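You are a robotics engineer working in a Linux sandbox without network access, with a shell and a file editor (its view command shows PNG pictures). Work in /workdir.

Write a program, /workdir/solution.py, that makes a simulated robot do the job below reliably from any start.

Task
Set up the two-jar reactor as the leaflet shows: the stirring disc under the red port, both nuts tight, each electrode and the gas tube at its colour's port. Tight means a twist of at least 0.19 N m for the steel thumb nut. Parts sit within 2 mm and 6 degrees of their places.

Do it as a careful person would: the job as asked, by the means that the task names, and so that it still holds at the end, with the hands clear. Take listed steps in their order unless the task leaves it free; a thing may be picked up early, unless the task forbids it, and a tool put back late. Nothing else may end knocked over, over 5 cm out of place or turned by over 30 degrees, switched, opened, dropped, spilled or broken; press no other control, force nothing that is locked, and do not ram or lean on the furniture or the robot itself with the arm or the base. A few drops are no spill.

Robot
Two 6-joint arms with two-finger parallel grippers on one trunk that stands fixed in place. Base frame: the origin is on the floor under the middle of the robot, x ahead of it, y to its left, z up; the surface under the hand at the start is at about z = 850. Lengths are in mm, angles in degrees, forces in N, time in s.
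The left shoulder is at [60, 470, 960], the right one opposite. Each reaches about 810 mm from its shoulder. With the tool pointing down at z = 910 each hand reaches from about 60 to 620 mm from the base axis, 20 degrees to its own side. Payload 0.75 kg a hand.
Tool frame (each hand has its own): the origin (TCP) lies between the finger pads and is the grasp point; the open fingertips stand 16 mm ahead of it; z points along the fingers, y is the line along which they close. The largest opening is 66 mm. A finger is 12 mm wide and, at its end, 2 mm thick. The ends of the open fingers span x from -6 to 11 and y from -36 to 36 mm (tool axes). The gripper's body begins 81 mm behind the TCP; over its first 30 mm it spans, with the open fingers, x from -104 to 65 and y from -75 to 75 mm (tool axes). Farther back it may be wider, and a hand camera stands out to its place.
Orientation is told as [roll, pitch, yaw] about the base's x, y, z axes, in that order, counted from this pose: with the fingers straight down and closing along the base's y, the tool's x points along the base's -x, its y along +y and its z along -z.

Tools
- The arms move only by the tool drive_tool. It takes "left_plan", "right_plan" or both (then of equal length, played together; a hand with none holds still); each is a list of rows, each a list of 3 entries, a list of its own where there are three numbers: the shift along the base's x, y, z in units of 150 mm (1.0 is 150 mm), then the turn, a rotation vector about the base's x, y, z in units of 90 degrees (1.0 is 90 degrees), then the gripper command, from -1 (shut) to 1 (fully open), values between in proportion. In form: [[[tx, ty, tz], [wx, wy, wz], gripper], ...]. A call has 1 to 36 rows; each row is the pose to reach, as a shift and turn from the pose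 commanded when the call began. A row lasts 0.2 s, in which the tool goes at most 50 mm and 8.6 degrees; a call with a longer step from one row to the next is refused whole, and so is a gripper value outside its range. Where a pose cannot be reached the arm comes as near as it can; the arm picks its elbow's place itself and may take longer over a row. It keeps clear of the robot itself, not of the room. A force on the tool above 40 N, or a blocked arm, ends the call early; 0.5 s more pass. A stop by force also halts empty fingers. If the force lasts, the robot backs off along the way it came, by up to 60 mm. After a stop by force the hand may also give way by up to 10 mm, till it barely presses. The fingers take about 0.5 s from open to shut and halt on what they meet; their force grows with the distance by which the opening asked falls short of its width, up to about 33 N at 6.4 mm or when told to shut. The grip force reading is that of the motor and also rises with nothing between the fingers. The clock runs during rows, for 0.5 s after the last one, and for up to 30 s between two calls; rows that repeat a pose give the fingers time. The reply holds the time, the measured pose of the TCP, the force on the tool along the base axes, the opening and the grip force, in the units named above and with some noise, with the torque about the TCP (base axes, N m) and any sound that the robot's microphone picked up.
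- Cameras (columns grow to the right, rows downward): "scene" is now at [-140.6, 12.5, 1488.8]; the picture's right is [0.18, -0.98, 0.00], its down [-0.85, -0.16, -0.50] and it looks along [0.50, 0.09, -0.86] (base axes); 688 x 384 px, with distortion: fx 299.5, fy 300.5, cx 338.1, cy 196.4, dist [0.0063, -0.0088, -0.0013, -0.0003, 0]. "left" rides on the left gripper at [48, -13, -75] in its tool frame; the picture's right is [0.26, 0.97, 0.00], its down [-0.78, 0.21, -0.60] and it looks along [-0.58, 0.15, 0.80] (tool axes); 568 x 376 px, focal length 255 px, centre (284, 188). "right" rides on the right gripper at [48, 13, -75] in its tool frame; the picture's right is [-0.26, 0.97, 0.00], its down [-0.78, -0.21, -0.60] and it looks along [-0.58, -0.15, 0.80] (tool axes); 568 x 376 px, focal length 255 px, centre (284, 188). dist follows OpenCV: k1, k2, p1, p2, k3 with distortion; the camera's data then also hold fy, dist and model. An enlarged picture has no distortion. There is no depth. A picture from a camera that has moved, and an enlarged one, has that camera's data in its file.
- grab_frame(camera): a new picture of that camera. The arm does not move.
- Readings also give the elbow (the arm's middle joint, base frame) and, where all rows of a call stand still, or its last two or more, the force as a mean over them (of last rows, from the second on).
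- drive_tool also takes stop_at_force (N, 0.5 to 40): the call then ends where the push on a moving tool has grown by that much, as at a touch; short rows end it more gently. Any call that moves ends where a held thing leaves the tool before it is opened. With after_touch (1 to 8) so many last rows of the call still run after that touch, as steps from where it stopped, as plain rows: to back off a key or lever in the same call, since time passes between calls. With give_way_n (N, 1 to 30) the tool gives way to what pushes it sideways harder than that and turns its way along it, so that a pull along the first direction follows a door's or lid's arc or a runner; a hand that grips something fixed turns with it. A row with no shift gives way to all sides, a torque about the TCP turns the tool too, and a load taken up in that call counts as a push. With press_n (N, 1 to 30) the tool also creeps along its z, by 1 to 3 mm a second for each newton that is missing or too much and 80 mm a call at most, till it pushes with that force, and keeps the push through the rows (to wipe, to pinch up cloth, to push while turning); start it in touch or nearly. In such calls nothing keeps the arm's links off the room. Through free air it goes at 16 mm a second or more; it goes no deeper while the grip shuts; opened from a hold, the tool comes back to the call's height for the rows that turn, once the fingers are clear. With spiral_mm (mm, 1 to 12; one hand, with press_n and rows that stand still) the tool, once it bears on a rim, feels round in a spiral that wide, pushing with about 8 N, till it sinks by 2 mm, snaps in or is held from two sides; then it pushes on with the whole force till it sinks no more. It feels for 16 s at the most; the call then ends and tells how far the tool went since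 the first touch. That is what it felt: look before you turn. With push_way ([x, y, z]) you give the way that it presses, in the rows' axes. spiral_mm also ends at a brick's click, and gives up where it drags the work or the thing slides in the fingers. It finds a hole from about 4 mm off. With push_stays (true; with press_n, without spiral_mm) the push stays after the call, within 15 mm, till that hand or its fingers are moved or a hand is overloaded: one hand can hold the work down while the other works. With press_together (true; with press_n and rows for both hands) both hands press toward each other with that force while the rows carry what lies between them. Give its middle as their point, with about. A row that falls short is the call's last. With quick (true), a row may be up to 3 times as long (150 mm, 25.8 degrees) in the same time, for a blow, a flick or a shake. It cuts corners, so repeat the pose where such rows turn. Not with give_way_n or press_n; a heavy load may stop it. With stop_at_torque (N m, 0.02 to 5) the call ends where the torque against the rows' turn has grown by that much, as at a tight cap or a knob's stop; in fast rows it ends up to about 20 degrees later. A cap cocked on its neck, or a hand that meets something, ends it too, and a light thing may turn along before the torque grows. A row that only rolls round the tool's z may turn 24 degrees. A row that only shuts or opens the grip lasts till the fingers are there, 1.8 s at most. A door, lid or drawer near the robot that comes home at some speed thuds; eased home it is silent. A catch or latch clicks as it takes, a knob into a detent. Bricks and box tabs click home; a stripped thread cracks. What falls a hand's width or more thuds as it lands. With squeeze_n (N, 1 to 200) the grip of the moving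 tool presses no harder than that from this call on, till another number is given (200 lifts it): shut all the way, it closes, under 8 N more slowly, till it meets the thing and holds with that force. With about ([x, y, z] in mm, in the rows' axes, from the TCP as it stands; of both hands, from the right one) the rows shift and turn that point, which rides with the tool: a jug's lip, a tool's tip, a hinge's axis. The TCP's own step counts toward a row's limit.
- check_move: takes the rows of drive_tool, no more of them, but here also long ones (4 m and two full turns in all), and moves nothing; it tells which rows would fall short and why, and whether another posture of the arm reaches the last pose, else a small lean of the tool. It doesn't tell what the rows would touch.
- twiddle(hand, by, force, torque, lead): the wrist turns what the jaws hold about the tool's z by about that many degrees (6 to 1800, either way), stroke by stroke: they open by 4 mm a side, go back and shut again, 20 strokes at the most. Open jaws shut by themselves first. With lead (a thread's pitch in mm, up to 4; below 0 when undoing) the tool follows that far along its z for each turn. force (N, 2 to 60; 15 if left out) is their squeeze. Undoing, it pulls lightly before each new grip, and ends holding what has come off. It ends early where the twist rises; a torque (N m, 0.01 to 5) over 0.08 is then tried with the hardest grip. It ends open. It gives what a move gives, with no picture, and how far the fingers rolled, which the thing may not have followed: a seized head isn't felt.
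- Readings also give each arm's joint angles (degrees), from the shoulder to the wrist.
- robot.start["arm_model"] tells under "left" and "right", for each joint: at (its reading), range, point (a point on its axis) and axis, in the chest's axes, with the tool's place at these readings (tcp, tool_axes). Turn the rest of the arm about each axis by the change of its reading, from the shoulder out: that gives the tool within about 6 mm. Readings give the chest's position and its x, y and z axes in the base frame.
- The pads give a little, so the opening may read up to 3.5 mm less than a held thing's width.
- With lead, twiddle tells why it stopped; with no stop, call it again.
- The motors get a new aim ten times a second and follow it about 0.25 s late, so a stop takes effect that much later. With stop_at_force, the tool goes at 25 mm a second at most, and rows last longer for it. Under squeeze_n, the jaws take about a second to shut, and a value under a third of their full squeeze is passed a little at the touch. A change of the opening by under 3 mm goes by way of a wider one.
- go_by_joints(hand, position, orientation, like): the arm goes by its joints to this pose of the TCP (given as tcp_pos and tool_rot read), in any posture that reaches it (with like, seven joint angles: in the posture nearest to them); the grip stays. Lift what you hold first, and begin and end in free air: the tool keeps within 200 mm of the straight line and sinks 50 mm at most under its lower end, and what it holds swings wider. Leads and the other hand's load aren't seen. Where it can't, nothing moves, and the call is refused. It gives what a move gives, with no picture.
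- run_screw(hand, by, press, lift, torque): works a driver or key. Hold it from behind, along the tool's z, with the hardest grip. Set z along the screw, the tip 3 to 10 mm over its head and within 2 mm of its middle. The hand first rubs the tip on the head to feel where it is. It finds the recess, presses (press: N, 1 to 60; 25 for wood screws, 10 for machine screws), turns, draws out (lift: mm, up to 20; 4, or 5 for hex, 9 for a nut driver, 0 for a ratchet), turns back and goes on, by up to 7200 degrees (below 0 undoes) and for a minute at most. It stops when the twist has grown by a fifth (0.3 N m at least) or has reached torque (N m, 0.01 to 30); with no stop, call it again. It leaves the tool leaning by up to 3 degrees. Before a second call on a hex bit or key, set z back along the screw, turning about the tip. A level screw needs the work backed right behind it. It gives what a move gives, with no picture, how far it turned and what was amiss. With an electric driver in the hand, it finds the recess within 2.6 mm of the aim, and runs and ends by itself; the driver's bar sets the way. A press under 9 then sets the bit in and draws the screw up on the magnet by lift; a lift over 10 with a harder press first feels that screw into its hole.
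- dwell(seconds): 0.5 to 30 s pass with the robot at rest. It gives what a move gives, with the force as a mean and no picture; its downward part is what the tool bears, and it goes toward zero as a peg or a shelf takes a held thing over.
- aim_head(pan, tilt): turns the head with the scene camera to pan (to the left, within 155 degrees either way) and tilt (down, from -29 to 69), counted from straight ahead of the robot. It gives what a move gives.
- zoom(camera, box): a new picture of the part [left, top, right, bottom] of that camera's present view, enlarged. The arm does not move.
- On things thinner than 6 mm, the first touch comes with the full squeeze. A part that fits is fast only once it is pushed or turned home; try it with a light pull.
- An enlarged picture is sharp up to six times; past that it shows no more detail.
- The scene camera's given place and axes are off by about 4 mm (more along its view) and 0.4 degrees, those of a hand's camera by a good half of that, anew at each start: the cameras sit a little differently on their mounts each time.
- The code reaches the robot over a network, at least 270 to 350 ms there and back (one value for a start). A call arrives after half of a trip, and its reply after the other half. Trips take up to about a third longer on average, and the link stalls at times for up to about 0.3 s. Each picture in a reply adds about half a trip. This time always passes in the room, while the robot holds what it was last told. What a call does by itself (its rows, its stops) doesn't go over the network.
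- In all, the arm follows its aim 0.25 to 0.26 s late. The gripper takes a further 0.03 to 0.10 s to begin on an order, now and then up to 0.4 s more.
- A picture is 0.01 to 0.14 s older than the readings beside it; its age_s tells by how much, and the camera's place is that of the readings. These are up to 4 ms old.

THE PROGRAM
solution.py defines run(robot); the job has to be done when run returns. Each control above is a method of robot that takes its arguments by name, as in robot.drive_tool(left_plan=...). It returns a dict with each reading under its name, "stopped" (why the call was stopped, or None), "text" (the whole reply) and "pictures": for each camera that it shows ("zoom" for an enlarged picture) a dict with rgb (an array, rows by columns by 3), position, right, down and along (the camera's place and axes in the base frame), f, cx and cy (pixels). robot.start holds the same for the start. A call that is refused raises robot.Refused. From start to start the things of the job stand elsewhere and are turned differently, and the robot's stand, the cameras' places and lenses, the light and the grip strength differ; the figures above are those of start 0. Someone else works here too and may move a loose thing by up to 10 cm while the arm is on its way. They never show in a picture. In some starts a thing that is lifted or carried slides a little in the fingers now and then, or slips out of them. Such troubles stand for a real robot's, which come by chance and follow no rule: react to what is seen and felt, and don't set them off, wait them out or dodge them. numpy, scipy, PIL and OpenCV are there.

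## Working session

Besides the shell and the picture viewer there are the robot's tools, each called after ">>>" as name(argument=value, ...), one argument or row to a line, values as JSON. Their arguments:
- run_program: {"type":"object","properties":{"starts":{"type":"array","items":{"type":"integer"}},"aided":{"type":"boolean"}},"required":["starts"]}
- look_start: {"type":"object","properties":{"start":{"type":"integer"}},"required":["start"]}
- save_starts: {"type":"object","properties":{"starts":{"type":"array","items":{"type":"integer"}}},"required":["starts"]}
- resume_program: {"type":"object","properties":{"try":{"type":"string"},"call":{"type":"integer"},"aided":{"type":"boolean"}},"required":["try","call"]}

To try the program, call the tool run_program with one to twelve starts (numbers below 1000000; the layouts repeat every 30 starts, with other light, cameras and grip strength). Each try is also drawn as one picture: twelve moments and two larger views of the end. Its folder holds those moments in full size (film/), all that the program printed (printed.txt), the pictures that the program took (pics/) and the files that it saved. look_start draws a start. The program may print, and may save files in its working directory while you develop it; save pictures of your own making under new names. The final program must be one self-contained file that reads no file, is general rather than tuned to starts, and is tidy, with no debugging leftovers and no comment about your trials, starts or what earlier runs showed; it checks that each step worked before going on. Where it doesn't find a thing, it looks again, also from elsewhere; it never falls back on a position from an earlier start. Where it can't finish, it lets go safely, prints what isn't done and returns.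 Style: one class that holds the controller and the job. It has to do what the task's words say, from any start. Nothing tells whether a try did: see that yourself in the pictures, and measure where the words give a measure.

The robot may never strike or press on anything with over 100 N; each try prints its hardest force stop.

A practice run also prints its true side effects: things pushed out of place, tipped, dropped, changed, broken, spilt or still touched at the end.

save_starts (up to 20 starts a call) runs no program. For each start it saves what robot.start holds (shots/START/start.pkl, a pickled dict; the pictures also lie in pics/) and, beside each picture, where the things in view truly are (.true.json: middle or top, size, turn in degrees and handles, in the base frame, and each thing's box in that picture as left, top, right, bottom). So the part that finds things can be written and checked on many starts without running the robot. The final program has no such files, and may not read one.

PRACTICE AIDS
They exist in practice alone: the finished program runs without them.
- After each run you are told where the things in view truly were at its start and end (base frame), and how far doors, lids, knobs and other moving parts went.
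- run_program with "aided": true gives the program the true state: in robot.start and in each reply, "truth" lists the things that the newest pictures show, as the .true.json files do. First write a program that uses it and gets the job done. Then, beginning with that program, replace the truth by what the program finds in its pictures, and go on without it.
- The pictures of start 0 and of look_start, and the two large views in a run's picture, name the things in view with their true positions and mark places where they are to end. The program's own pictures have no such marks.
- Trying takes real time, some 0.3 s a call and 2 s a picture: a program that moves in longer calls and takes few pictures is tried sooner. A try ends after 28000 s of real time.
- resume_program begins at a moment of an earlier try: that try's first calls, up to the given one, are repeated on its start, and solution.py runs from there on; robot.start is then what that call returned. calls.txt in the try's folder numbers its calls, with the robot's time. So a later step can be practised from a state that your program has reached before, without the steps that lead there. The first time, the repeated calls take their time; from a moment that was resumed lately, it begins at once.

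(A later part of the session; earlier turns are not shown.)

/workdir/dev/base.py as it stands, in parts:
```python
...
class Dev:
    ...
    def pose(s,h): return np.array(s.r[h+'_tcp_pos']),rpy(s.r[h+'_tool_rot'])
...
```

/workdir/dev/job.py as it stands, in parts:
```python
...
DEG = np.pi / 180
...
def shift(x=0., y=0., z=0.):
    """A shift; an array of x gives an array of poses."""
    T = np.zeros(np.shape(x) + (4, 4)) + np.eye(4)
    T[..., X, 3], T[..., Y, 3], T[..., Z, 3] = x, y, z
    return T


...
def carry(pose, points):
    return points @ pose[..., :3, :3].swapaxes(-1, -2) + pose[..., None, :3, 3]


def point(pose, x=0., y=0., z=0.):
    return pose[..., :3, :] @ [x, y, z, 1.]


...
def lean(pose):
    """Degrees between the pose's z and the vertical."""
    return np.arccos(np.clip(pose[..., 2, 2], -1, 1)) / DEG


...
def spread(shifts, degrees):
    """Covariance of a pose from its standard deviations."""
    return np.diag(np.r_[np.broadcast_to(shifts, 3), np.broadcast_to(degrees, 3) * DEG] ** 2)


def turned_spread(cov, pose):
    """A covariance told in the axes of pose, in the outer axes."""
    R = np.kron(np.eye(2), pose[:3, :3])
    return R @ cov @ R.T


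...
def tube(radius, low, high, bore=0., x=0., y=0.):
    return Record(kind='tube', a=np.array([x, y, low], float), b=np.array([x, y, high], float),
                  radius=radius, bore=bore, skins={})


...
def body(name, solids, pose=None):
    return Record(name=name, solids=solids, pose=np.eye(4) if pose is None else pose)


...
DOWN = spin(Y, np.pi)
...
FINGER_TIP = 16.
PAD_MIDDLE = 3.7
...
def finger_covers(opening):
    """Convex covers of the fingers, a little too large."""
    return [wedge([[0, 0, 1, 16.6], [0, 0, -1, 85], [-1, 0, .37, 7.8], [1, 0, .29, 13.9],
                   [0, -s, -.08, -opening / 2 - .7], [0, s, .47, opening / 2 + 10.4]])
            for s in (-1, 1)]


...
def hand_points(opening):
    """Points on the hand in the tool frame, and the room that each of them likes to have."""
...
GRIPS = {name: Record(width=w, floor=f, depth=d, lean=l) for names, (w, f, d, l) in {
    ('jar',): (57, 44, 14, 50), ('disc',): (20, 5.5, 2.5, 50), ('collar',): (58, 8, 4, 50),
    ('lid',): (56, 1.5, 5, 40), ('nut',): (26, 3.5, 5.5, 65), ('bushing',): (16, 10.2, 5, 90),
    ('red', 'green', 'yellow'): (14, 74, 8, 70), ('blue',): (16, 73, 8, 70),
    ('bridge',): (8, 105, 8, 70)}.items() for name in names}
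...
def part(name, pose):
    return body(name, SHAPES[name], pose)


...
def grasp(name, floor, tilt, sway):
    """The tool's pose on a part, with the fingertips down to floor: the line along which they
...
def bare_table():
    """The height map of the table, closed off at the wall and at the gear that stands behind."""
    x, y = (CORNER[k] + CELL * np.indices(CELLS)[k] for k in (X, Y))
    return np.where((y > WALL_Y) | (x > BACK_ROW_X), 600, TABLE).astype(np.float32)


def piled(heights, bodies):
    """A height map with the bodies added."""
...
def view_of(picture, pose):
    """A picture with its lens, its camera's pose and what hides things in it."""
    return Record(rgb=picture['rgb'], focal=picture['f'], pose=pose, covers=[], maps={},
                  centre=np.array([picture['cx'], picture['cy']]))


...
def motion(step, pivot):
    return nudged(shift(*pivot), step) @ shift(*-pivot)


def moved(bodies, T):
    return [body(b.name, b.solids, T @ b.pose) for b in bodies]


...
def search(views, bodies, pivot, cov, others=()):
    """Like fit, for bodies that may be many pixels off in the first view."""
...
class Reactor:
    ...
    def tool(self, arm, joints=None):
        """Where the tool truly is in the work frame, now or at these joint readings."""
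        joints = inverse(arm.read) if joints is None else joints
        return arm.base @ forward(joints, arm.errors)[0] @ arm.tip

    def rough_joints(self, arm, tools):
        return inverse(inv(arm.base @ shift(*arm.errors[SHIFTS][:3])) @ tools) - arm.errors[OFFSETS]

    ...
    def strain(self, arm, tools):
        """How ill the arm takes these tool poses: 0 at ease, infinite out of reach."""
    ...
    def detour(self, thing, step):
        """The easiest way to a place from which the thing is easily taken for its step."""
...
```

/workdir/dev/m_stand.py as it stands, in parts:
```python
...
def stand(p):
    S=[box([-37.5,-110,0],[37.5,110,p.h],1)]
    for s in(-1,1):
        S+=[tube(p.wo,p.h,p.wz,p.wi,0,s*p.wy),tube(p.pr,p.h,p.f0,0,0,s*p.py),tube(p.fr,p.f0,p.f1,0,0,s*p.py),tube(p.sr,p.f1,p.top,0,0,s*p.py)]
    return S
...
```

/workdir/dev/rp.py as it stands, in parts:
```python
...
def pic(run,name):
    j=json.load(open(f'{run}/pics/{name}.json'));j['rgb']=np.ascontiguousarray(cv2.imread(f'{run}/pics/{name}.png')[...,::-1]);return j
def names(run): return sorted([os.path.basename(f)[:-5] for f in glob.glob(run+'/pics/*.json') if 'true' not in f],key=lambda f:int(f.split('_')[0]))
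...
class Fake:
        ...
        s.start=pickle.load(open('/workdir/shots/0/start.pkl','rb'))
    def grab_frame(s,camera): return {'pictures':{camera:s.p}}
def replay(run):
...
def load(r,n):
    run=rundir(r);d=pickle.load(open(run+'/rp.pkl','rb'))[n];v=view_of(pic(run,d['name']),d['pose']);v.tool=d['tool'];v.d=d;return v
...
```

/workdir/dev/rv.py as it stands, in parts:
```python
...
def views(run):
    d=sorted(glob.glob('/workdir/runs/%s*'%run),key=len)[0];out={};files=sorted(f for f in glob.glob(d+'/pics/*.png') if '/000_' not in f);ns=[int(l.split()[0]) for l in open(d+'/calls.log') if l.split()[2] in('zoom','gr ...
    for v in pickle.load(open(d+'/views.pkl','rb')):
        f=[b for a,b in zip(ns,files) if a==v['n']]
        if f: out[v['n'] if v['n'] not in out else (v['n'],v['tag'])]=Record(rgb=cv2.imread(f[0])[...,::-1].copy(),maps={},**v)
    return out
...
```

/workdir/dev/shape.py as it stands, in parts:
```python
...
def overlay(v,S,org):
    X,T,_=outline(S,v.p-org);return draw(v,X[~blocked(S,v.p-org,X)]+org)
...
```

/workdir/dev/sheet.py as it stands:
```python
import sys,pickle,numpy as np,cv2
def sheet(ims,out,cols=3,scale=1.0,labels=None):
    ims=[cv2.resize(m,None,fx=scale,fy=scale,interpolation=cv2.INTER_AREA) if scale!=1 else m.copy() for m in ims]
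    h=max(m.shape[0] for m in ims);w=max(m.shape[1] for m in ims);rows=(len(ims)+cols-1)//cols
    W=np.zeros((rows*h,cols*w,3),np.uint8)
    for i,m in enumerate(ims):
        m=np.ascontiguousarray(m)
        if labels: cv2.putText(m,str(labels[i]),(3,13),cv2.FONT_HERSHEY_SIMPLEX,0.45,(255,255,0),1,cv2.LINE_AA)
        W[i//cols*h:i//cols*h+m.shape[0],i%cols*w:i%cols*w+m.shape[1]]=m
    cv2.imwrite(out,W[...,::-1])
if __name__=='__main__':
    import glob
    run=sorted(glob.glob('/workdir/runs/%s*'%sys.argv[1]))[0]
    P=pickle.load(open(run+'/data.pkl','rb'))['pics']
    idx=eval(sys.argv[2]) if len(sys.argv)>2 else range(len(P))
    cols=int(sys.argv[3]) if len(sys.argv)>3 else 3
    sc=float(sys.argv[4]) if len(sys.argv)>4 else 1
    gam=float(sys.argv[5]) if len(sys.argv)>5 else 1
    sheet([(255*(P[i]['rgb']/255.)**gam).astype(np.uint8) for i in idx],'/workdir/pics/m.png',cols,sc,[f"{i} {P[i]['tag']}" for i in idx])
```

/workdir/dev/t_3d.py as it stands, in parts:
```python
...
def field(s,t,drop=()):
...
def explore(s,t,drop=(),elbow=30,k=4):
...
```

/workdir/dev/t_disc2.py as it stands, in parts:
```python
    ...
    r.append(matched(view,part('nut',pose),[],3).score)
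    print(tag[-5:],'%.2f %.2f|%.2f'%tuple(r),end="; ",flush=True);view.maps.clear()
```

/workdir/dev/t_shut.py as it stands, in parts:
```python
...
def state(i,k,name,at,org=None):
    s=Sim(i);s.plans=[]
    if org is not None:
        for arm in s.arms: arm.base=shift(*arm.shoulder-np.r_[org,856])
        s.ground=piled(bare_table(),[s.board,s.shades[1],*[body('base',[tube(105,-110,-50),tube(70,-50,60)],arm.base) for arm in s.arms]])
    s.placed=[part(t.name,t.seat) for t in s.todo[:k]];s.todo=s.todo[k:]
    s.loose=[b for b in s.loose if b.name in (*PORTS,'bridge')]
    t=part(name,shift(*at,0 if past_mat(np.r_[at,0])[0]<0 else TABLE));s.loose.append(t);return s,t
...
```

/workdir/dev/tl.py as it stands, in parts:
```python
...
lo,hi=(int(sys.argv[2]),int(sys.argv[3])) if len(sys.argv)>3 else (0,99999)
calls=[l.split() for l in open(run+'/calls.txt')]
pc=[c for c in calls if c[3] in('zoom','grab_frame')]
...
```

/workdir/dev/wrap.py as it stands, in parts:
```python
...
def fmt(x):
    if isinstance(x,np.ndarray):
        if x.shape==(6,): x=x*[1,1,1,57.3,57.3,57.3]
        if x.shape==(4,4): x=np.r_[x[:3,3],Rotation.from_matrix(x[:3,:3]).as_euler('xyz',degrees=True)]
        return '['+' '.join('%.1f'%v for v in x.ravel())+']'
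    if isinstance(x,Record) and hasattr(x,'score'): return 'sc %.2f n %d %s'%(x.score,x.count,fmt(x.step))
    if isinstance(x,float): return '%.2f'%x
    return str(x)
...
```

```bash
cd /workdir/dev; cat > t_pull.py <<'E'
from t_shut import *
def rebase(s,M):
    back=inv(M)
    for arm in s.arms: arm.base=back@arm.base
    for b in [s.shades[1]]+[b for b in s.loose if b.pose[2,3]<-3]: b.pose=back@b.pose
    s.ground=piled(bare_table(),[s.board,s.shades[1],*[body('base',[tube(105,-110,-50),tube(70,-50,60)],arm.base) for arm in s.arms]]);s.mapped=None,None
def cost(s,t):
    step=[q for q in s.todo if q.name==t.name][-1];w=s.detour(t,step)
    return '%.0f %s'%(w.cost,(w.arm.name,w.hold.tilt,w.hold.sway) if w.cost<np.inf else '')
if __name__=='__main__':
  for i,name,at in ((13,'nut',(76,-124)),(22,'bushing',(136.3,-183)),(10,'bushing',(153,-178)),(10,'bushing',(136,-299)),(15,'bushing',(144,-196))):
    row=[]
    for d in (0,20,30,38):
        s,t=state(i,0,name,at);rebase(s,motion([0,0,0,0,0,-d/520],np.array([20,300,0.])));row.append(cost(s,t))
    print(i,name,at,row,flush=True)
  for T in (shift(0,20),shift(0,35),shift(-20,0)):
    s,t=state(13,0,'nut',(76,-124));s.stand.pose=T;print(fmt(T),cost(s,t))
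E
time python3 t_pull.py
```

```text
13 nut (76, -124) ["187 ('left', 50, -4)", "74 ('left', 50, 0)", "66 ('left', 50, 0)", "60 ('left', 50, 0)"]
22 bushing (136.3, -183) ['inf ', "59 ('right', 30, 20)", "24 ('right', 25, 8)", "15 ('right', 30, 8)"]
10 bushing (153, -178) ["181 ('right', 40, 4)", "22 ('right', 30, 8)", "17 ('right', 35, 8)", "14 ('right', 30, 0)"]
10 bushing (136, -299) ["49 ('right', 10, -12)", "19 ('right', -20, 0)", "4 ('right', 0, 0)", "2 ('right', 5, 0)"]
15 bushing (144, -196) ["47 ('right', 40, 12)", "21 ('right', -20, 0)", "6 ('right', 30, 0)", "4 ('right', -20, 0)"]
[0.0 20.0 0.0 0.0 0.0 0.0] inf 
[0.0 35.0 0.0 0.0 0.0 0.0] 185 ('right', -10, -16)
[-20.0 0.0 0.0 0.0 0.0 0.0] 71 ('left', 55, -4)
real	0m47.309s
user	0m49.518s
sys	0m0.301s
```

```bash
cd /workdir/dev; python3 - <<'E'
from t_3d import *
from t_pull import rebase,cost
def tip(s,t,p,elbow=30):
    f=field(s,t);P=hand_points(0)[0];P=P[P[:,2]<10];out=[]
    R=np.tile(np.eye(4),(60000,1,1));R[:,:3,:3]=Rotation.random(60000,random_state=1).as_matrix();R=R[lean(R@DOWN)<60]
    T=shift(*p)@R@shift(-PAD_MIDDLE,0,-FINGER_TIP)
    for arm in s.arms:
        q=s.rough_joints(arm,T);ok=np.flatnonzero(np.isfinite(s.strain(arm,T))&(q[:,2]>elbow*DEG))
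        if not len(ok): continue
        d=f(carry(T[ok],P));m=d.min(1)
        for i in np.argsort(-m)[:2]: print('  tip',p,arm.name,'%.1f'%m[i],'lean %.0f'%lean(T[ok[i]]@DOWN),'x',T[ok[i]][:3,0].round(2).tolist(),'z',T[ok[i]][:3,2].round(2).tolist(),round(q[ok[i],2]/DEG))
s,t=state(13,0,'nut',(76,-124))
for p in ((76,-124,13),(60,-128,7),(93,-128,7)): tip(s,t,p)
rebase(s,motion([0,0,0,0,0,-30/520],np.array([20,300,0.])))
explore(s,t)
for at in ((70,-100),(72,-90),(90,-110),(100,-120),(76,-110)):
    s,t=state(13,0,'nut',at);print(at,cost(s,t))
E
```

```text
  tip (76, -124, 13) left 10.6 lean 51 x [0.97, 0.02, 0.22] z [0.16, -0.76, -0.64] 36
  tip (76, -124, 13) left 10.6 lean 53 x [0.26, 0.63, -0.73] z [0.2, -0.78, -0.6] 42
  tip (76, -124, 13) right 3.0 lean 19 x [-0.58, -0.81, 0.08] z [0.21, -0.24, -0.95] 37
  tip (76, -124, 13) right 3.0 lean 17 x [0.86, -0.45, 0.25] z [0.15, -0.25, -0.96] 31
  tip (60, -128, 7) left 4.2 lean 45 x [-0.92, 0.12, -0.37] z [0.19, -0.69, -0.7] 32
  tip (60, -128, 7) left 3.0 lean 45 x [0.97, 0.25, -0.02] z [0.16, -0.69, -0.71] 32
  tip (60, -128, 7) right 2.1 lean 18 x [0.95, -0.25, 0.16] z [0.08, -0.3, -0.95] 31
  tip (60, -128, 7) right 2.1 lean 10 x [-0.0, -0.99, 0.17] z [0.06, -0.17, -0.98] 40
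  tip (93, -128, 7) left 10.1 lean 51 x [0.28, 0.7, -0.66] z [0.3, -0.72, -0.63] 34
  tip (93, -128, 7) left 7.5 lean 52 x [0.14, 0.68, -0.72] z [0.3, -0.72, -0.62] 35
  tip (93, -128, 7) right 6.0 lean 29 x [-0.61, -0.79, 0.1] z [0.33, -0.36, -0.87] 31
  tip (93, -128, 7) right 4.5 lean 28 x [-0.47, -0.87, 0.17] z [0.32, -0.35, -0.88] 33
drop () elbow 30
   6.0 l 50 0 280 35 [65.0 -23.0 -70.0] [35.5 -26.8 18.7]
   4.2 r -15 -4 90 34 [-6.0 75.0 -81.0] [-4.9 -93.6 95.5]
   3.4 r 15 4 270 35 [6.0 -75.0 -81.0] [-4.9 -95.5 96.0]
   3.0 l -45 -8 95 31 [-104.0 -21.0 -86.0] [85.1 19.8 11.2]
(70, -100) 29 ('left', 45, 0)
(72, -90) 32 ('left', 40, 0)
(90, -110) 49 ('left', 50, 0)
(100, -120) 206 ('left', 55, 0)
(76, -110) 56 ('left', 50, -8)
```

```bash
cd /workdir/dev; python3 - <<'E'
from rp import *
from sheet import sheet
ims=[]
def held(r,n,tilts,name='bushing'):
    v=load(r,n);tool=v.tool;v.covers=[body('fingers',finger_covers(GRIPS[name].width-1.5),tool)]
    for tilt in tilts:
        thing=part(name,tool@inv(grasp(name,GRIPS[name].floor,tilt*DEG,0)));pivot=point(tool,PAD_MIDDLE,0,10)
        print(r,n,'lean',lean(tool@DOWN).round(1),'tilt',tilt)
        for slide,turn in ((1.5,3),(5,10),(4,25)):
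            cov=spread((slide,.4,slide),(1,turn,.7));f=search([v],[thing],pivot,turned_spread(cov,tool))
            R=tool[:3,:3].T;print('   sc %.2f n %d'%(f.score,f.count),fmt(np.r_[R@f.step[:3],R@f.step[3:]]))
            if tilt==tilts[0]: ims.append(overlay(v,moved([thing],motion(f.step,pivot))))
held('039_start21',647,[5,0]);held('039_start24',745,[-20,20,25]);held('039_start24',750,[25])
sheet([(255*(m/255.)**.6).astype(np.uint8) for m in ims],'/workdir/pics/m.png',3,.8)
E
cd ../runs; for r in 036_start46 036_start34 036_start45 036_start41; do echo $r; grep -E "pull|see_lid" $r/log.txt | head -9 | cut -c1-140; done
```

```text
039_start21 647 lean 0.7 tilt 5
   sc 0.37 n 63 [-1.8 0.0 -1.3 0.0 -0.7 -0.0]
   sc 0.49 n 64 [-1.8 -0.1 -1.4 0.0 -8.7 0.0]
   sc 0.57 n 64 [-2.1 -0.0 -1.1 -0.1 -11.8 -0.0]
039_start21 647 lean 0.7 tilt 0
   sc 0.46 n 63 [-1.8 -0.0 -1.2 -0.0 -0.0 -0.0]
   sc 0.54 n 64 [-2.1 -0.0 -0.9 -0.1 -6.7 -0.0]
   sc 0.58 n 62 [-2.2 -0.0 -0.7 -0.1 -6.9 -0.0]
039_start24 745 lean 25.9 tilt -20
   sc 0.30 n 57 [2.4 0.1 0.8 -0.0 0.6 -0.0]
   sc 0.18 n 69 [6.7 -0.0 3.1 -0.0 0.6 -0.0]
   sc 0.26 n 76 [-0.4 0.1 -0.9 -0.0 48.3 0.0]
039_start24 745 lean 25.9 tilt 20
   sc 0.18 n 73 [0.0 0.0 -0.2 -0.1 0.7 0.0]
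   sc 0.25 n 75 [-0.0 0.1 -0.8 -0.0 7.9 0.0]
   sc 0.24 n 75 [-0.0 0.1 -0.8 -0.0 8.0 0.0]
039_start24 745 lean 25.9 tilt 25
   sc 0.23 n 75 [-0.2 0.1 0.0 -0.0 0.3 0.0]
   sc 0.25 n 75 [0.0 0.0 -1.2 0.0 3.5 -0.0]
   sc 0.26 n 75 [-0.2 0.0 -0.9 0.0 4.5 -0.0]
039_start24 750 lean 25.6 tilt 25
   sc 0.21 n 75 [-0.2 0.0 -0.0 -0.0 0.4 0.0]
   sc 0.24 n 75 [-0.0 0.0 -1.1 0.0 4.0 -0.0]
   sc 0.24 n 77 [-0.1 0.0 -0.9 -0.0 4.3 0.0]
036_start46
32 58s see_lid sc 1.00 n 517 [-0.4 0.4 -0.4 0.1 -0.1 -0.2] True [-34.4 -338.6 -0.4 0.1 -0.1 -0.2] 0.87
46 95s pull right [-48.1 -279.6 27.3 180.0 25.0 180.0] 2.18 [-31.8 0.0 0.0 0.0 0.0 0.0]
49 107s see_lid sc 1.00 n 510 [-0.5 -0.2 0.9 -0.1 -0.1 0.0] True [-34.9 -338.8 0.5 -0.1 -0.2 -0.2] 0.87
58 124s see_lid sc 1.00 n 480 [-2.8 0.5 0.1 -0.0 0.0 2.7] True [-48.5 -336.9 0.6 -0.1 -0.2 12.9] 0.87
58 124s pull right [-49.0 -397.5 28.3 180.0 25.0 170.0] 3.36 [-30.9 0.0 0.0 0.0 0.0 0.0]
61 127s see_lid sc 0.99 n 404 [-0.0 -0.3 -0.1 -0.0 0.0 -0.0] True [-48.6 -337.1 0.5 -0.1 -0.1 12.8] 0.87
72 148s see_lid sc 1.00 n 499 [7.2 -3.0 -0.1 0.0 0.0 -9.1] True [-54.7 -344.8 0.4 -0.0 -0.1 -9.5] 0.87
72 148s pull right [-58.7 -284.3 28.0 180.0 25.0 180.0] 2.18 [-21.2 0.0 0.0 0.0 0.0 0.0]
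75 152s see_lid sc 0.99 n 488 [0.0 0.3 0.3 0.0 -0.0 0.0] True [-54.7 -344.5 0.7 -0.0 -0.1 -9.5] 0.87
036_start34
37 65s see_lid sc 0.99 n 536 [-0.4 -0.2 0.2 -0.1 -0.1 -0.0] True [-32.5 -327.8 0.2 0.2 0.1 -172.0] 0.89
45 107s pull right [-38.1 -388.2 28.1 180.0 25.0 150.0] 6.18 [-41.8 0.0 0.0 0.0 0.0 0.0]
49 116s see_lid sc 0.99 n 403 [-0.3 0.4 0.6 0.0 -0.0 -0.0] True [-32.8 -327.3 0.9 0.1 0.2 -172.1] 0.89
61 139s see_lid sc 1.00 n 435 [-0.9 0.9 0.0 0.1 0.2 2.3] True [-52.9 -330.5 0.9 0.1 -0.0 171.5] 0.89
61 139s pull right [-57.9 -270.1 28.5 180.0 25.0 170.0] 3.29 [-22.0 0.0 0.0 0.0 0.0 0.0]
64 144s see_lid sc 1.00 n 505 [-0.1 -0.0 0.2 0.0 0.1 -0.0] True [-53.0 -330.5 1.1 0.1 -0.1 171.5] 0.89
76 165s see_lid sc 0.99 n 487 [-1.3 -1.7 0.1 0.0 0.0 0.2] True [-61.9 -329.7 1.2 0.0 -0.2 179.2] 0.89
290 608s see_lid sc 1.00 n 315 [0.8 0.4 -0.1 0.0 -0.1 0.0] True [-61.1 -329.4 1.0 0.0 -0.0 179.2] 0.89
292 611s see_lid sc 0.99 n 281 [0.8 -1.1 0.3 0.0 -0.1 -0.1] True [-60.3 -330.4 1.4 -0.0 0.0 179.1] 0.89
036_start45
8 19s see_lid sc 1.00 n 220 [2.0 1.4 -0.4 0.2 -0.2 0.9] True [-8.0 -245.6 -0.4 0.2 -0.2 0.9] 0.48
47 98s pull right [-21.0 -304.9 27.0 180.0 25.0 160.0] 4.73 [-45.0 0.0 0.0 0.0 0.0 0.0]
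51 109s see_lid sc 0.93 n 404 [0.8 -1.3 0.5 -0.2 -0.1 -0.3] True [-7.1 -246.9 0.0 -0.0 -0.3 0.6] 0.48
61 128s see_lid sc 0.96 n 480 [-4.1 -1.3 0.2 -0.1 0.0 5.2] True [-32.0 -250.1 0.2 -0.1 -0.3 -13.5] 0.48
61 128s pull right [-31.7 -189.4 27.7 180.0 25.0 170.0] 3.06 [-45.0 0.0 0.0 0.0 0.0 0.0]
64 132s see_lid sc 0.96 n 510 [-0.0 0.2 0.2 0.0 0.1 0.0] True [-32.0 -249.9 0.4 -0.1 -0.2 -13.5] 0.48
75 152s see_lid sc 0.99 n 446 [-7.1 -2.5 -0.0 -0.0 0.0 -0.8] True [-55.1 -246.9 0.4 -0.1 -0.1 1.7] 0.48
75 152s pull right [-67.3 -306.3 28.2 180.0 25.0 160.0] 4.64 [-12.6 0.0 0.0 0.0 0.0 0.0]
78 156s see_lid sc 0.98 n 405 [-0.1 -0.6 -0.1 -0.0 0.1 -0.0] True [-55.3 -247.5 0.2 -0.1 -0.1 1.7] 0.48
036_start41
31 58s see_lid sc 0.99 n 395 [0.1 -0.2 0.4 -0.1 0.0 0.0] True [-41.9 -265.2 0.4 -0.1 0.0 0.0] 0.73
57 128s pull right [-55.8 -324.3 28.2 180.0 25.0 150.0] 7.72 [-24.1 0.0 0.0 0.0 0.0 0.0]
60 134s see_lid sc 0.99 n 389 [0.3 0.9 0.1 -0.1 -0.2 -0.2] True [-41.6 -264.3 0.5 -0.2 -0.2 -0.2] 0.73
70 152s see_lid sc 0.98 n 391 [-1.5 -0.3 -0.1 -0.1 0.0 1.8] True [-52.6 -266.2 0.4 -0.2 -0.2 -7.5] 0.73
70 152s pull right [-58.6 -205.8 27.8 180.0 25.0 180.0] 2.18 [-21.3 0.0 0.0 0.0 0.0 0.0]
73 157s see_lid sc 0.98 n 507 [-0.4 0.6 0.4 0.1 0.0 0.1] True [-52.9 -265.5 0.8 -0.1 -0.2 -7.4] 0.73
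82 173s see_lid sc 0.99 n 500 [-2.7 -0.2 0.1 0.1 0.1 -0.1] True [-62.6 -263.6 0.9 -0.0 -0.1 -0.6] 0.73
291 615s see_lid sc 0.96 n 290 [0.2 -1.0 0.1 -0.2 -0.0 -0.0] True [-62.5 -264.6 1.1 -0.2 -0.1 -0.6] 0.73
293 619s see_lid sc 0.97 n 267 [-0.1 -0.1 -0.1 0.1 0.0 0.1] True [-62.5 -264.7 0.9 -0.2 -0.1 -0.5] 0.73
```

View /workdir/pics/m.png

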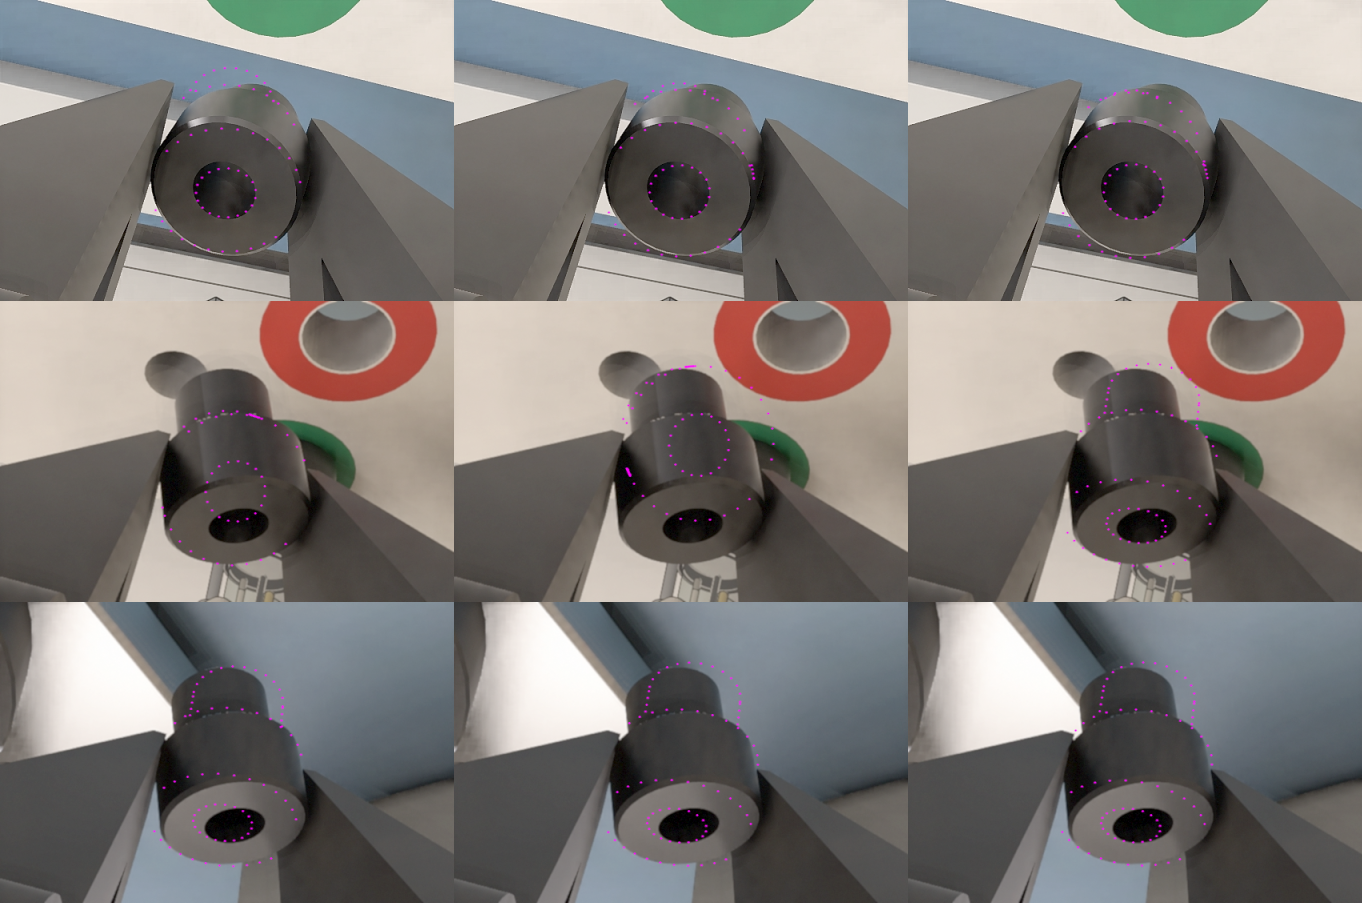

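```bash
cd /workdir/dev; cat rv.py; cat > t_cock.py <<'E'
from rp import *
from sheet import sheet
def views(runs,tags,name=None):
    for run in runs:
        if not os.path.exists(run+'/views.pkl'): continue
        calls=[int(l.split()[0]) for l in open(run+'/calls.txt') if l.split()[3] in('zoom','grab_frame')]
        N=[n for n in names(run) if not n.startswith('000')]
        if len(N)!=len(calls): continue
        m=dict(zip(calls,N))
        for d in pickle.load(open(run+'/views.pkl','rb')):
            if d['tag'].startswith(tags) and (name is None or d['bodies'][0][0] in name) and d['n'] in m:
                v=view_of(pic(run,m[d['n']]),d['pose']);v.covers=d['covers'];v.tool=v.covers[0].pose;v.thing=d['bodies'][0];v.id=run[-11:].replace('start','')+':%d'%d['n'];v.tag=d['tag'];v.run=run;v.n=d['n']
                yield v
def fits_(v,thing,covs):
    out=[];tool=v.tool;pivot=point(tool,PAD_MIDDLE,0,10)
    for c in covs:
        f=search([v],[thing],pivot,turned_spread(spread(*c),tool));f.pose=motion(f.step,pivot)@thing.pose;f.h=inv(tool)@f.pose;out.append(f)
    return out
if __name__=='__main__':
    ims=[];C=[((1.5,.4,1.5),(1,3,.7)),((2,.6,2),(7,7,7))]
    V=[]
    for r,n,t in (('039_start21',647,0),('039_start24',745,25),('039_start24',750,25)):
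        v=load(r,n);v.covers=[body('fingers',finger_covers(14.5),v.tool)];v.thing='bushing',v.tool@inv(grasp('bushing',10.2,t*DEG,0));v.id=r;V.append(v)
    V+=list(views(sorted(glob.glob('/workdir/runs/03[3-6]*')),'held',sys.argv[1:]))
    for v in V:
        a,b=fits_(v,part(*v.thing),C)
        print(v.id,v.thing[0][:3],'%.2f %.2f'%(a.score,b.score),'cock %.1f'%(np.arcsin(b.h[1,2])/DEG),'tilt %.0f'%lean(b.h@DOWN),'foot',fmt(b.h[:3,3]-a.h[:3,3]),end=' | ')
        if abs(b.h[1,2])>.06: ims.append(overlay(v,[part(v.thing[0],b.pose)]))
    sheet([(255*(m/255.)**.6).astype(np.uint8) for m in ims[:12]],'/workdir/pics/m.png',4,.6)
E
python3 t_cock.py bushing nut
```

```text
from wrap import *
import glob
def views(run):
    d=sorted(glob.glob('/workdir/runs/%s*'%run),key=len)[0];out={};files=sorted(f for f in glob.glob(d+'/pics/*.png') if '/000_' not in f);ns=[int(l.split()[0]) for l in open(d+'/calls.log') if l.split()[2] in('zoom','grab_frame')]
    for v in pickle.load(open(d+'/views.pkl','rb')):
        f=[b for a,b in zip(ns,files) if a==v['n']]
        if f: out[v['n'] if v['n'] not in out else (v['n'],v['tag'])]=Record(rgb=cv2.imread(f[0])[...,::-1].copy(),maps={},**v)
    return out
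def tri(obs):
    A=np.zeros((3,3));b=np.zeros(3)
    for v,uv in obs:
        d=unit(v.pose[:3,:3]@np.r_[(np.array(uv)-v.centre)/v.focal,1]);M=np.eye(3)-np.outer(d,d);A+=M;b+=M@v.pose[:3,3]
    return np.linalg.solve(A,b)
039_start21 bus 0.46 0.61 cock -7.5 tilt 7 foot [0.3 2.3 -0.5] | 039_start24 bus 0.23 0.28 cock 5.0 tilt 24 foot [-0.7 -1.7 0.3] | 039_start24 bus 0.21 0.33 cock 6.4 tilt 25 foot [-0.4 -1.9 -0.4] | 
```

View /workdir/pics/m.png

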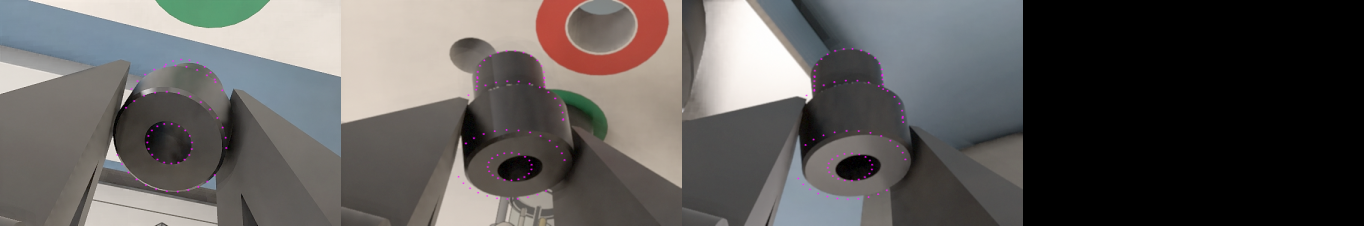

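```bash
cd /workdir; wc -l src/*.py solution.py; cat src/b_things.py
```

```text
   367 src/a_geometry.py
   256 src/b_things.py
   350 src/c_vision.py
   486 src/d_robot.py
   672 src/e_handling.py
  2098 solution.py
  4229 total


# ---------------------------------------------------------------- the things of the job

MAT_HEIGHT = 856.
TABLE = -6.
WALL_Y, BACK_ROW_X = 630., 345.
MAT = block((-87.5, -390, TABLE), (127.7, 390, 0), 12)
HOLDER_HOLES = [(102, y) for y in (-50, 0, 50)]
HOLDER_TOP, RACK_TOP = 12., 77.2
BOARD = [MAT, block((88, -70, 0), (116, 70, HOLDER_TOP), 3),
         *[ring(5.8, HOLDER_TOP, *at) for at in HOLDER_HOLES],
         block((19.7, -386, 70), (110, -144, RACK_TOP), 1)]
RACK_SHADE = [wedge([[1, 0, 0, 110], [-1, 0, 0, -21], [0, 1, 0, -144], [0, -1, 0, 386],
                     [0, 0, 1, 70], [0, 0, -1, 0]])]
LEAFLET = [block((-1, -131, 0), (1, 291, 315))]
LEAFLET_POSE = shift(135) @ spin(Y, 32 * DEG)

WELL_Y, POST_Y, FLOOR, WELL_TOP, POST_TOP, STUD_TOP = 52., 98., 14., 26., 92., 113.4
STAND = [block((-37.4, -109.8, 2), (37.4, 109.8, FLOOR - .8), 1)] + [
    solid for s in (-1, 1) for solid in (
        tube(33.85, FLOOR - .6, WELL_TOP - .3, 28.8, y=s * WELL_Y),
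        tube(5, FLOOR - .6, 87.3, y=s * POST_Y), tube(10.9, 87.3, POST_TOP, y=s * POST_Y),
        tube(2.7, POST_TOP, STUD_TOP - .7, y=s * POST_Y))]

PORTS = {'red': (-14, 59), 'green': (14, 59), 'yellow': (-14, -59), 'blue': (14, -59)}
ELECTRODES = ('green', 'red', 'yellow')
SHAFTS = {'green': 72, 'red': 72, 'blue': 70, 'yellow': 72}
LEG_Y, LID_TOP = 39., 10.
LID = [block((-28, -110, 0), (28, 110, LID_TOP), 7)]
LID += [ring(r, LID_TOP, 0, s * y) for s in (-1, 1) for r, y in ((3.5, POST_Y), (4.5, LEG_Y))]
LID += [ring(r, LID_TOP, *at) for at in PORTS.values() for r in (5.7, 11.4)]
LID_FACE = grid((-26, 27), (-108, 109), 2, LID_TOP)

ELECTRODE = [tube(3, 0, 72), tube(7, 72, 90), tube(1, 90, 102)]
BRIDGE = [rod((0, -26, 113), (0, 26, 113), 4)] + [
    solid for s in (-1, 1) for solid in (
        tube(4, 0, 62, y=s * LEG_Y), tube(7, 62, 68, y=s * LEG_Y),
        rod((0, s * LEG_Y, 68), (0, s * LEG_Y, 100), 4))]
JAR_BORE = 25.
SHAPES = {
    'jar': [tube(28, .5, 70), ring(JAR_BORE, 70)],
    'disc': [tube(9.9, 3.8, 6.3)],
    'collar': [rod((0, 0, 0), (0, 0, 7.2), 24.5), tube(29, 7.2, 15, 21)],
    'lid': LID,
    'nut': [rod((0, 0, 0), (0, 0, 4.5), 6), tube(12.65, 4.5, 13), ring(3.3, 13)],
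    'bushing': [tube(5.3, 0, 9), tube(8, 9, 18), ring(3.2, 18)],
    'red': ELECTRODE, 'green': ELECTRODE, 'yellow': ELECTRODE,
    'blue': [tube(3, 0, 61), tube(5.2, 61, 70), tube(8, 70, 90), tube(2, 90, 104)],
    'bridge': BRIDGE,
}

# How each part is gripped: its width there, how low on it the fingertips may reach, how far
# behind the tips its middle lies, and how far the tool may lean from the part's axis.
GRIPS = {name: Record(width=w, floor=f, depth=d, lean=l) for names, (w, f, d, l) in {
    ('jar',): (57, 44, 14, 50), ('disc',): (20, 5.5, 2.5, 50), ('collar',): (58, 8, 4, 50),
    ('lid',): (56, 1.5, 5, 40), ('nut',): (26, 3.5, 5.5, 65), ('bushing',): (16, 10.2, 5, 90),
    ('red', 'green', 'yellow'): (14, 74, 8, 70), ('blue',): (16, 73, 8, 70),
    ('bridge',): (8, 105, 8, 70)}.items() for name in names}
LONG_PARTS, SMALL_PARTS, ON_STUDS = ('lid', 'bridge'), ('nut', 'bushing'), ('lid', 'nut')


def looks(mark, hint, match, colour=None, reach=3, lying=None, expected=.42):
    """How a part is known: a point of it that has to show within reach of a colour, the shares of
    its outline that have to lie on edges from afar, from near and where it is expected, and how
    high that point is when the part lies on its side.
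    """
    return Record(mark=np.array(mark, float), hint=hint, match=match, colour=colour, reach=reach,
                  lying=lying, expected=expected)


LOOKS = {
    'lid': looks((*PORTS['red'], LID_TOP), .4, .6, 'red', 8),
    **{colour: looks((0, 0, 84), .05, .45, colour, lying=7) for colour in PORTS},
    'bridge': looks((0, 0, 113), .05, .4, 'straw', lying=5, expected=.4),
    'collar': looks((0, 0, 15), .3, .5, 'orange', 25),
    'jar': looks((0, 0, 35), .25, .45, lying=28),
    'nut': looks((0, 0, 13), .45, .65, lying=12.7, expected=.36),
    'disc': looks((0, 0, 7), .45, .52, 'white'),
    'bushing': looks((0, 0, 12), .25, .58, 'black', 4, lying=8),
}

# Ranges of hue, saturation and value.
COLOURS = {
    'red': [((170, 110, 40), (180, 255, 255)), ((0, 110, 40), (6, 255, 255))],
    'orange': [((4, 130, 60), (17, 255, 255))], 'yellow': [((16, 130, 60), (32, 255, 255))],
    'straw': [((16, 50, 60), (34, 190, 255))], 'green': [((55, 90, 30), (90, 255, 255))],
    'blue': [((104, 130, 40), (122, 255, 255))], 'white': [((0, 0, 90), (180, 70, 255))],
    'black': [((0, 0, 0), (180, 255, 75))],
}
RACK_SLOTS = [(95, y) for y in (-175, -235, -295, -355)]
SLOTS = {**{colour: [(*at, 7 if colour == 'blue' else 5) for at in RACK_SLOTS] for colour in PORTS},
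         'bridge': [(37, -265, 15)], 'bushing': [(*at, 3) for at in HOLDER_HOLES]}
LOOK_ALIKES = {'nut': 'disc', 'disc': 'nut'}

HOVER = 14.                                 # height of a held part over the opening it goes into
HARDEST_PUSH = 10.                          # N, on a part that is being seated
SECOND_MOUTH = {'jar': 8., 'blue': 9.}      # heights over the seat at which a part may catch again
RACK_SHELF = 29.5                           # the same in the rack
LID_CLEAR_X = -64.                          # where the lid is clear of the rack
AWKWARD = 25.                               # cost of a grasp above which a better one is sought
FLAT_MATCH = 33                             # outline points that a flat disc shows in its jar
ATTEMPTS, ROCKINGS = 5, 3
NUT_DROP, NUT_OPENING, PITCH = 6.3, 44., 1.

# Twists as read, in N m: they leave a margin over 0.19 for the wrist's friction and for noise.
LEAST_TWIST, WANTED_TWIST = .245, .28

# The offsets at which a part is set down, one after the other, till it finds its opening.
PECKS = [(0, 0)] * 2 + [*point(compass(6)[[0, 3, 1, 5, 2, 4]], 1.4)[:, :2],
                        *point(compass(8)[[0, 1, 7, 4, 2, 6, 3, 5]], 2.7)[:, :2]]

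# Places on the mat at which a part may be set down, if they are free.
SPARE_SPOTS = [(-64, y) for y in range(-120, 121, 40)] + [
    (x, y) for x in (-60, 0, 60) for y in (180, 250, 320)]


def place(name, seat, depth, tilt=90):
    """A step of the leaflet: a part, its pose on the stand, how far it sinks into it, and the
    tool's tilt up to which the hand's camera sees enough of the part.
    """
    return Record(name=name, seat=seat, depth=depth, tilt=tilt, cost=0, rocked=False, part=None)


LID_SEAT = shift(z=POST_TOP)
STEPS = [
    *[place('jar', shift(0, s * WELL_Y, FLOOR), WELL_TOP - FLOOR) for s in (-1, 1)],
    place('disc', shift(0, WELL_Y, FLOOR + 4), 66),
    *[place('collar', shift(0, s * WELL_Y, POST_TOP - 15), 7) for s in (-1, 1)],
    place('lid', LID_SEAT, STUD_TOP - POST_TOP),
    *[place('nut', LID_SEAT @ shift(0, s * POST_Y, LID_TOP + NUT_DROP),
            STUD_TOP - POST_TOP - LID_TOP - NUT_DROP) for s in (1, -1)],
    *[place('bushing', LID_SEAT @ shift(*PORTS[colour], LID_TOP - 9), 9) for colour in ELECTRODES],
    *[place(colour, LID_SEAT @ shift(*PORTS[colour], LID_TOP + 9 * (colour != 'blue') - depth),
            depth, 30 if colour in ELECTRODES else 90) for colour, depth in SHAFTS.items()],
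    place('bridge', LID_SEAT @ shift(z=LID_TOP - 62), 62)]


def mouth_marks(name):
    """Points round the openings that a part goes into, from the middle between them."""
    apart = {'lid': POST_Y, 'bridge': LEG_Y}.get(name, 0)
    radius = 29 if name in ('jar', 'disc', 'collar') else 9
    circle = point(compass(8), radius)
    return np.r_[circle + [0, apart, 0], circle - [0, apart, 0]]


def part(name, pose):
    return body(name, SHAPES[name], pose)


def extent(thing):
    """Points on a thing, in the work frame."""
    return carry(thing.pose, skin(thing.solids, 8))


def middle(thing):
    points = extent(thing)
    return (points.min(0) + points.max(0)) / 2


def top_of(thing):
    """A point in the middle of a thing, a little under its top."""
    return np.r_[middle(thing)[:2], extent(thing)[:, Z].max() - 8]


def stands_in_hole(thing):
    return thing.name in (*PORTS, 'bridge') and lean(thing.pose) < 45


def rise(thing):
    """How far a thing has to be lifted to be free of what it stands in."""
    foot = thing.pose[Z, 3]
    rim = RACK_TOP if foot < 20 else POST_TOP + LID_TOP + 9
    return rim + 10 - foot if stands_in_hole(thing) else 30


def overhang(thing, tool):
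    """How far the tool has to rise for its fingertips to be level with the thing's top."""
    tips = carry(tool, hand_points(GRIPS[thing.name].width)[0])[:, Z].min()
    return max(extent(thing)[:, Z].max() - tips, 0)


def fits(name, opening):
    """Whether fingers that were told to shut and read this opening hold such a part."""
    return GRIPS[name].width - 5 < opening < GRIPS[name].width + 2.5


def grasp(name, floor, tilt, sway):
    """The tool's pose on a part, with the fingertips down to floor: the line along which they
    close slopes by sway, and the tool leans about that line by tilt.
    """
    depth = min(GRIPS[name].depth, 4.5) if abs(tilt) > 58 * DEG else GRIPS[name].depth
    height = floor + depth * np.cos(tilt) + 4.9 * abs(np.sin(tilt))
    across = spin(Z, np.pi / 2 * (name in LONG_PARTS))
    return (shift(z=height) @ across @ spin(X, sway) @ spin(Y, -tilt) @ DOWN
            @ shift(-1 if name == 'nut' else -PAD_MIDDLE, 0, depth - FINGER_TIP))


def holds(name, tight):
    """The grasps on a part, the most upright first; in a tight spot, by its very top and aslant."""
    g, top = GRIPS[name], skin(SHAPES[name], 8)[:, Z].max()
    options = []
    for sway in range(-24, 25, 4) if tight else (0,):
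        floor = top - 4.3 - g.width / 2 * abs(np.sin(sway * DEG)) if tight else g.floor
        options += [Record(pose=turn @ grasp(name, floor, tilt * DEG, sway * DEG), tilt=tilt,
                           sway=sway, cost=(tilt / 15) ** 2 + abs(sway) / 2 + 5 * tight)
                    for tilt in range(-g.lean, g.lean + 1, 5)
                    for turn in compass(2 if name == 'lid' else 1)]
    return sorted(options, key=lambda hold: hold.cost)


# ---------------------------------------------------------------- room to move

CELL, CORNER, CELLS = 1.5, np.array([-450., -780.]), (600, 1040)
MARGINS = np.array([0, 1.5, 3, 4.5, 6, 9, 12, 15, 21])


def cells_of(points):
    """The height map's cells under points, counted row by row."""
    row, column = (np.clip((points[..., k] - CORNER[k]) / CELL, 0, CELLS[k] - 1).astype(int)
                   for k in (X, Y))
    return row * CELLS[Y] + column


def bare_table():
    """The height map of the table, closed off at the wall and at the gear that stands behind."""
    x, y = (CORNER[k] + CELL * np.indices(CELLS)[k] for k in (X, Y))
    return np.where((y > WALL_Y) | (x > BACK_ROW_X), 600, TABLE).astype(np.float32)


def piled(heights, bodies):
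    """A height map with the bodies added."""
    heights = heights.copy()
    for b in bodies:
        points = carry(b.pose, skin(b.solids, 1.2))
        np.maximum.at(heights.ravel(), cells_of(points), points[:, Z].astype(np.float32))
    return heights


def widened(heights):
    """The height map grown sideways by each of the margins."""
    layers = [heights]
    for count, step in enumerate(np.diff(MARGINS / CELL).round().astype(int)):
        form = cv2.MORPH_RECT if count == 1 else cv2.MORPH_ELLIPSE
        layers.append(cv2.dilate(layers[-1], cv2.getStructuringElement(form, (2 * step + 1,) * 2)))
    return [layer.ravel() for layer in layers]


def clearance(terrain, points, below=0.):
    """How far each point, lowered by below, is from the terrain sideways; -1 inside it."""
    cells, heights = cells_of(points), points[..., Z] - below
    near = terrain[-1][cells] >= heights
    cells, heights = cells[near], heights[near]
    room = np.full(near.shape, MARGINS[-1])
    room[near] = np.r_[-1, MARGINS][sum(layer[cells] < heights for layer in terrain)]
    return room
```

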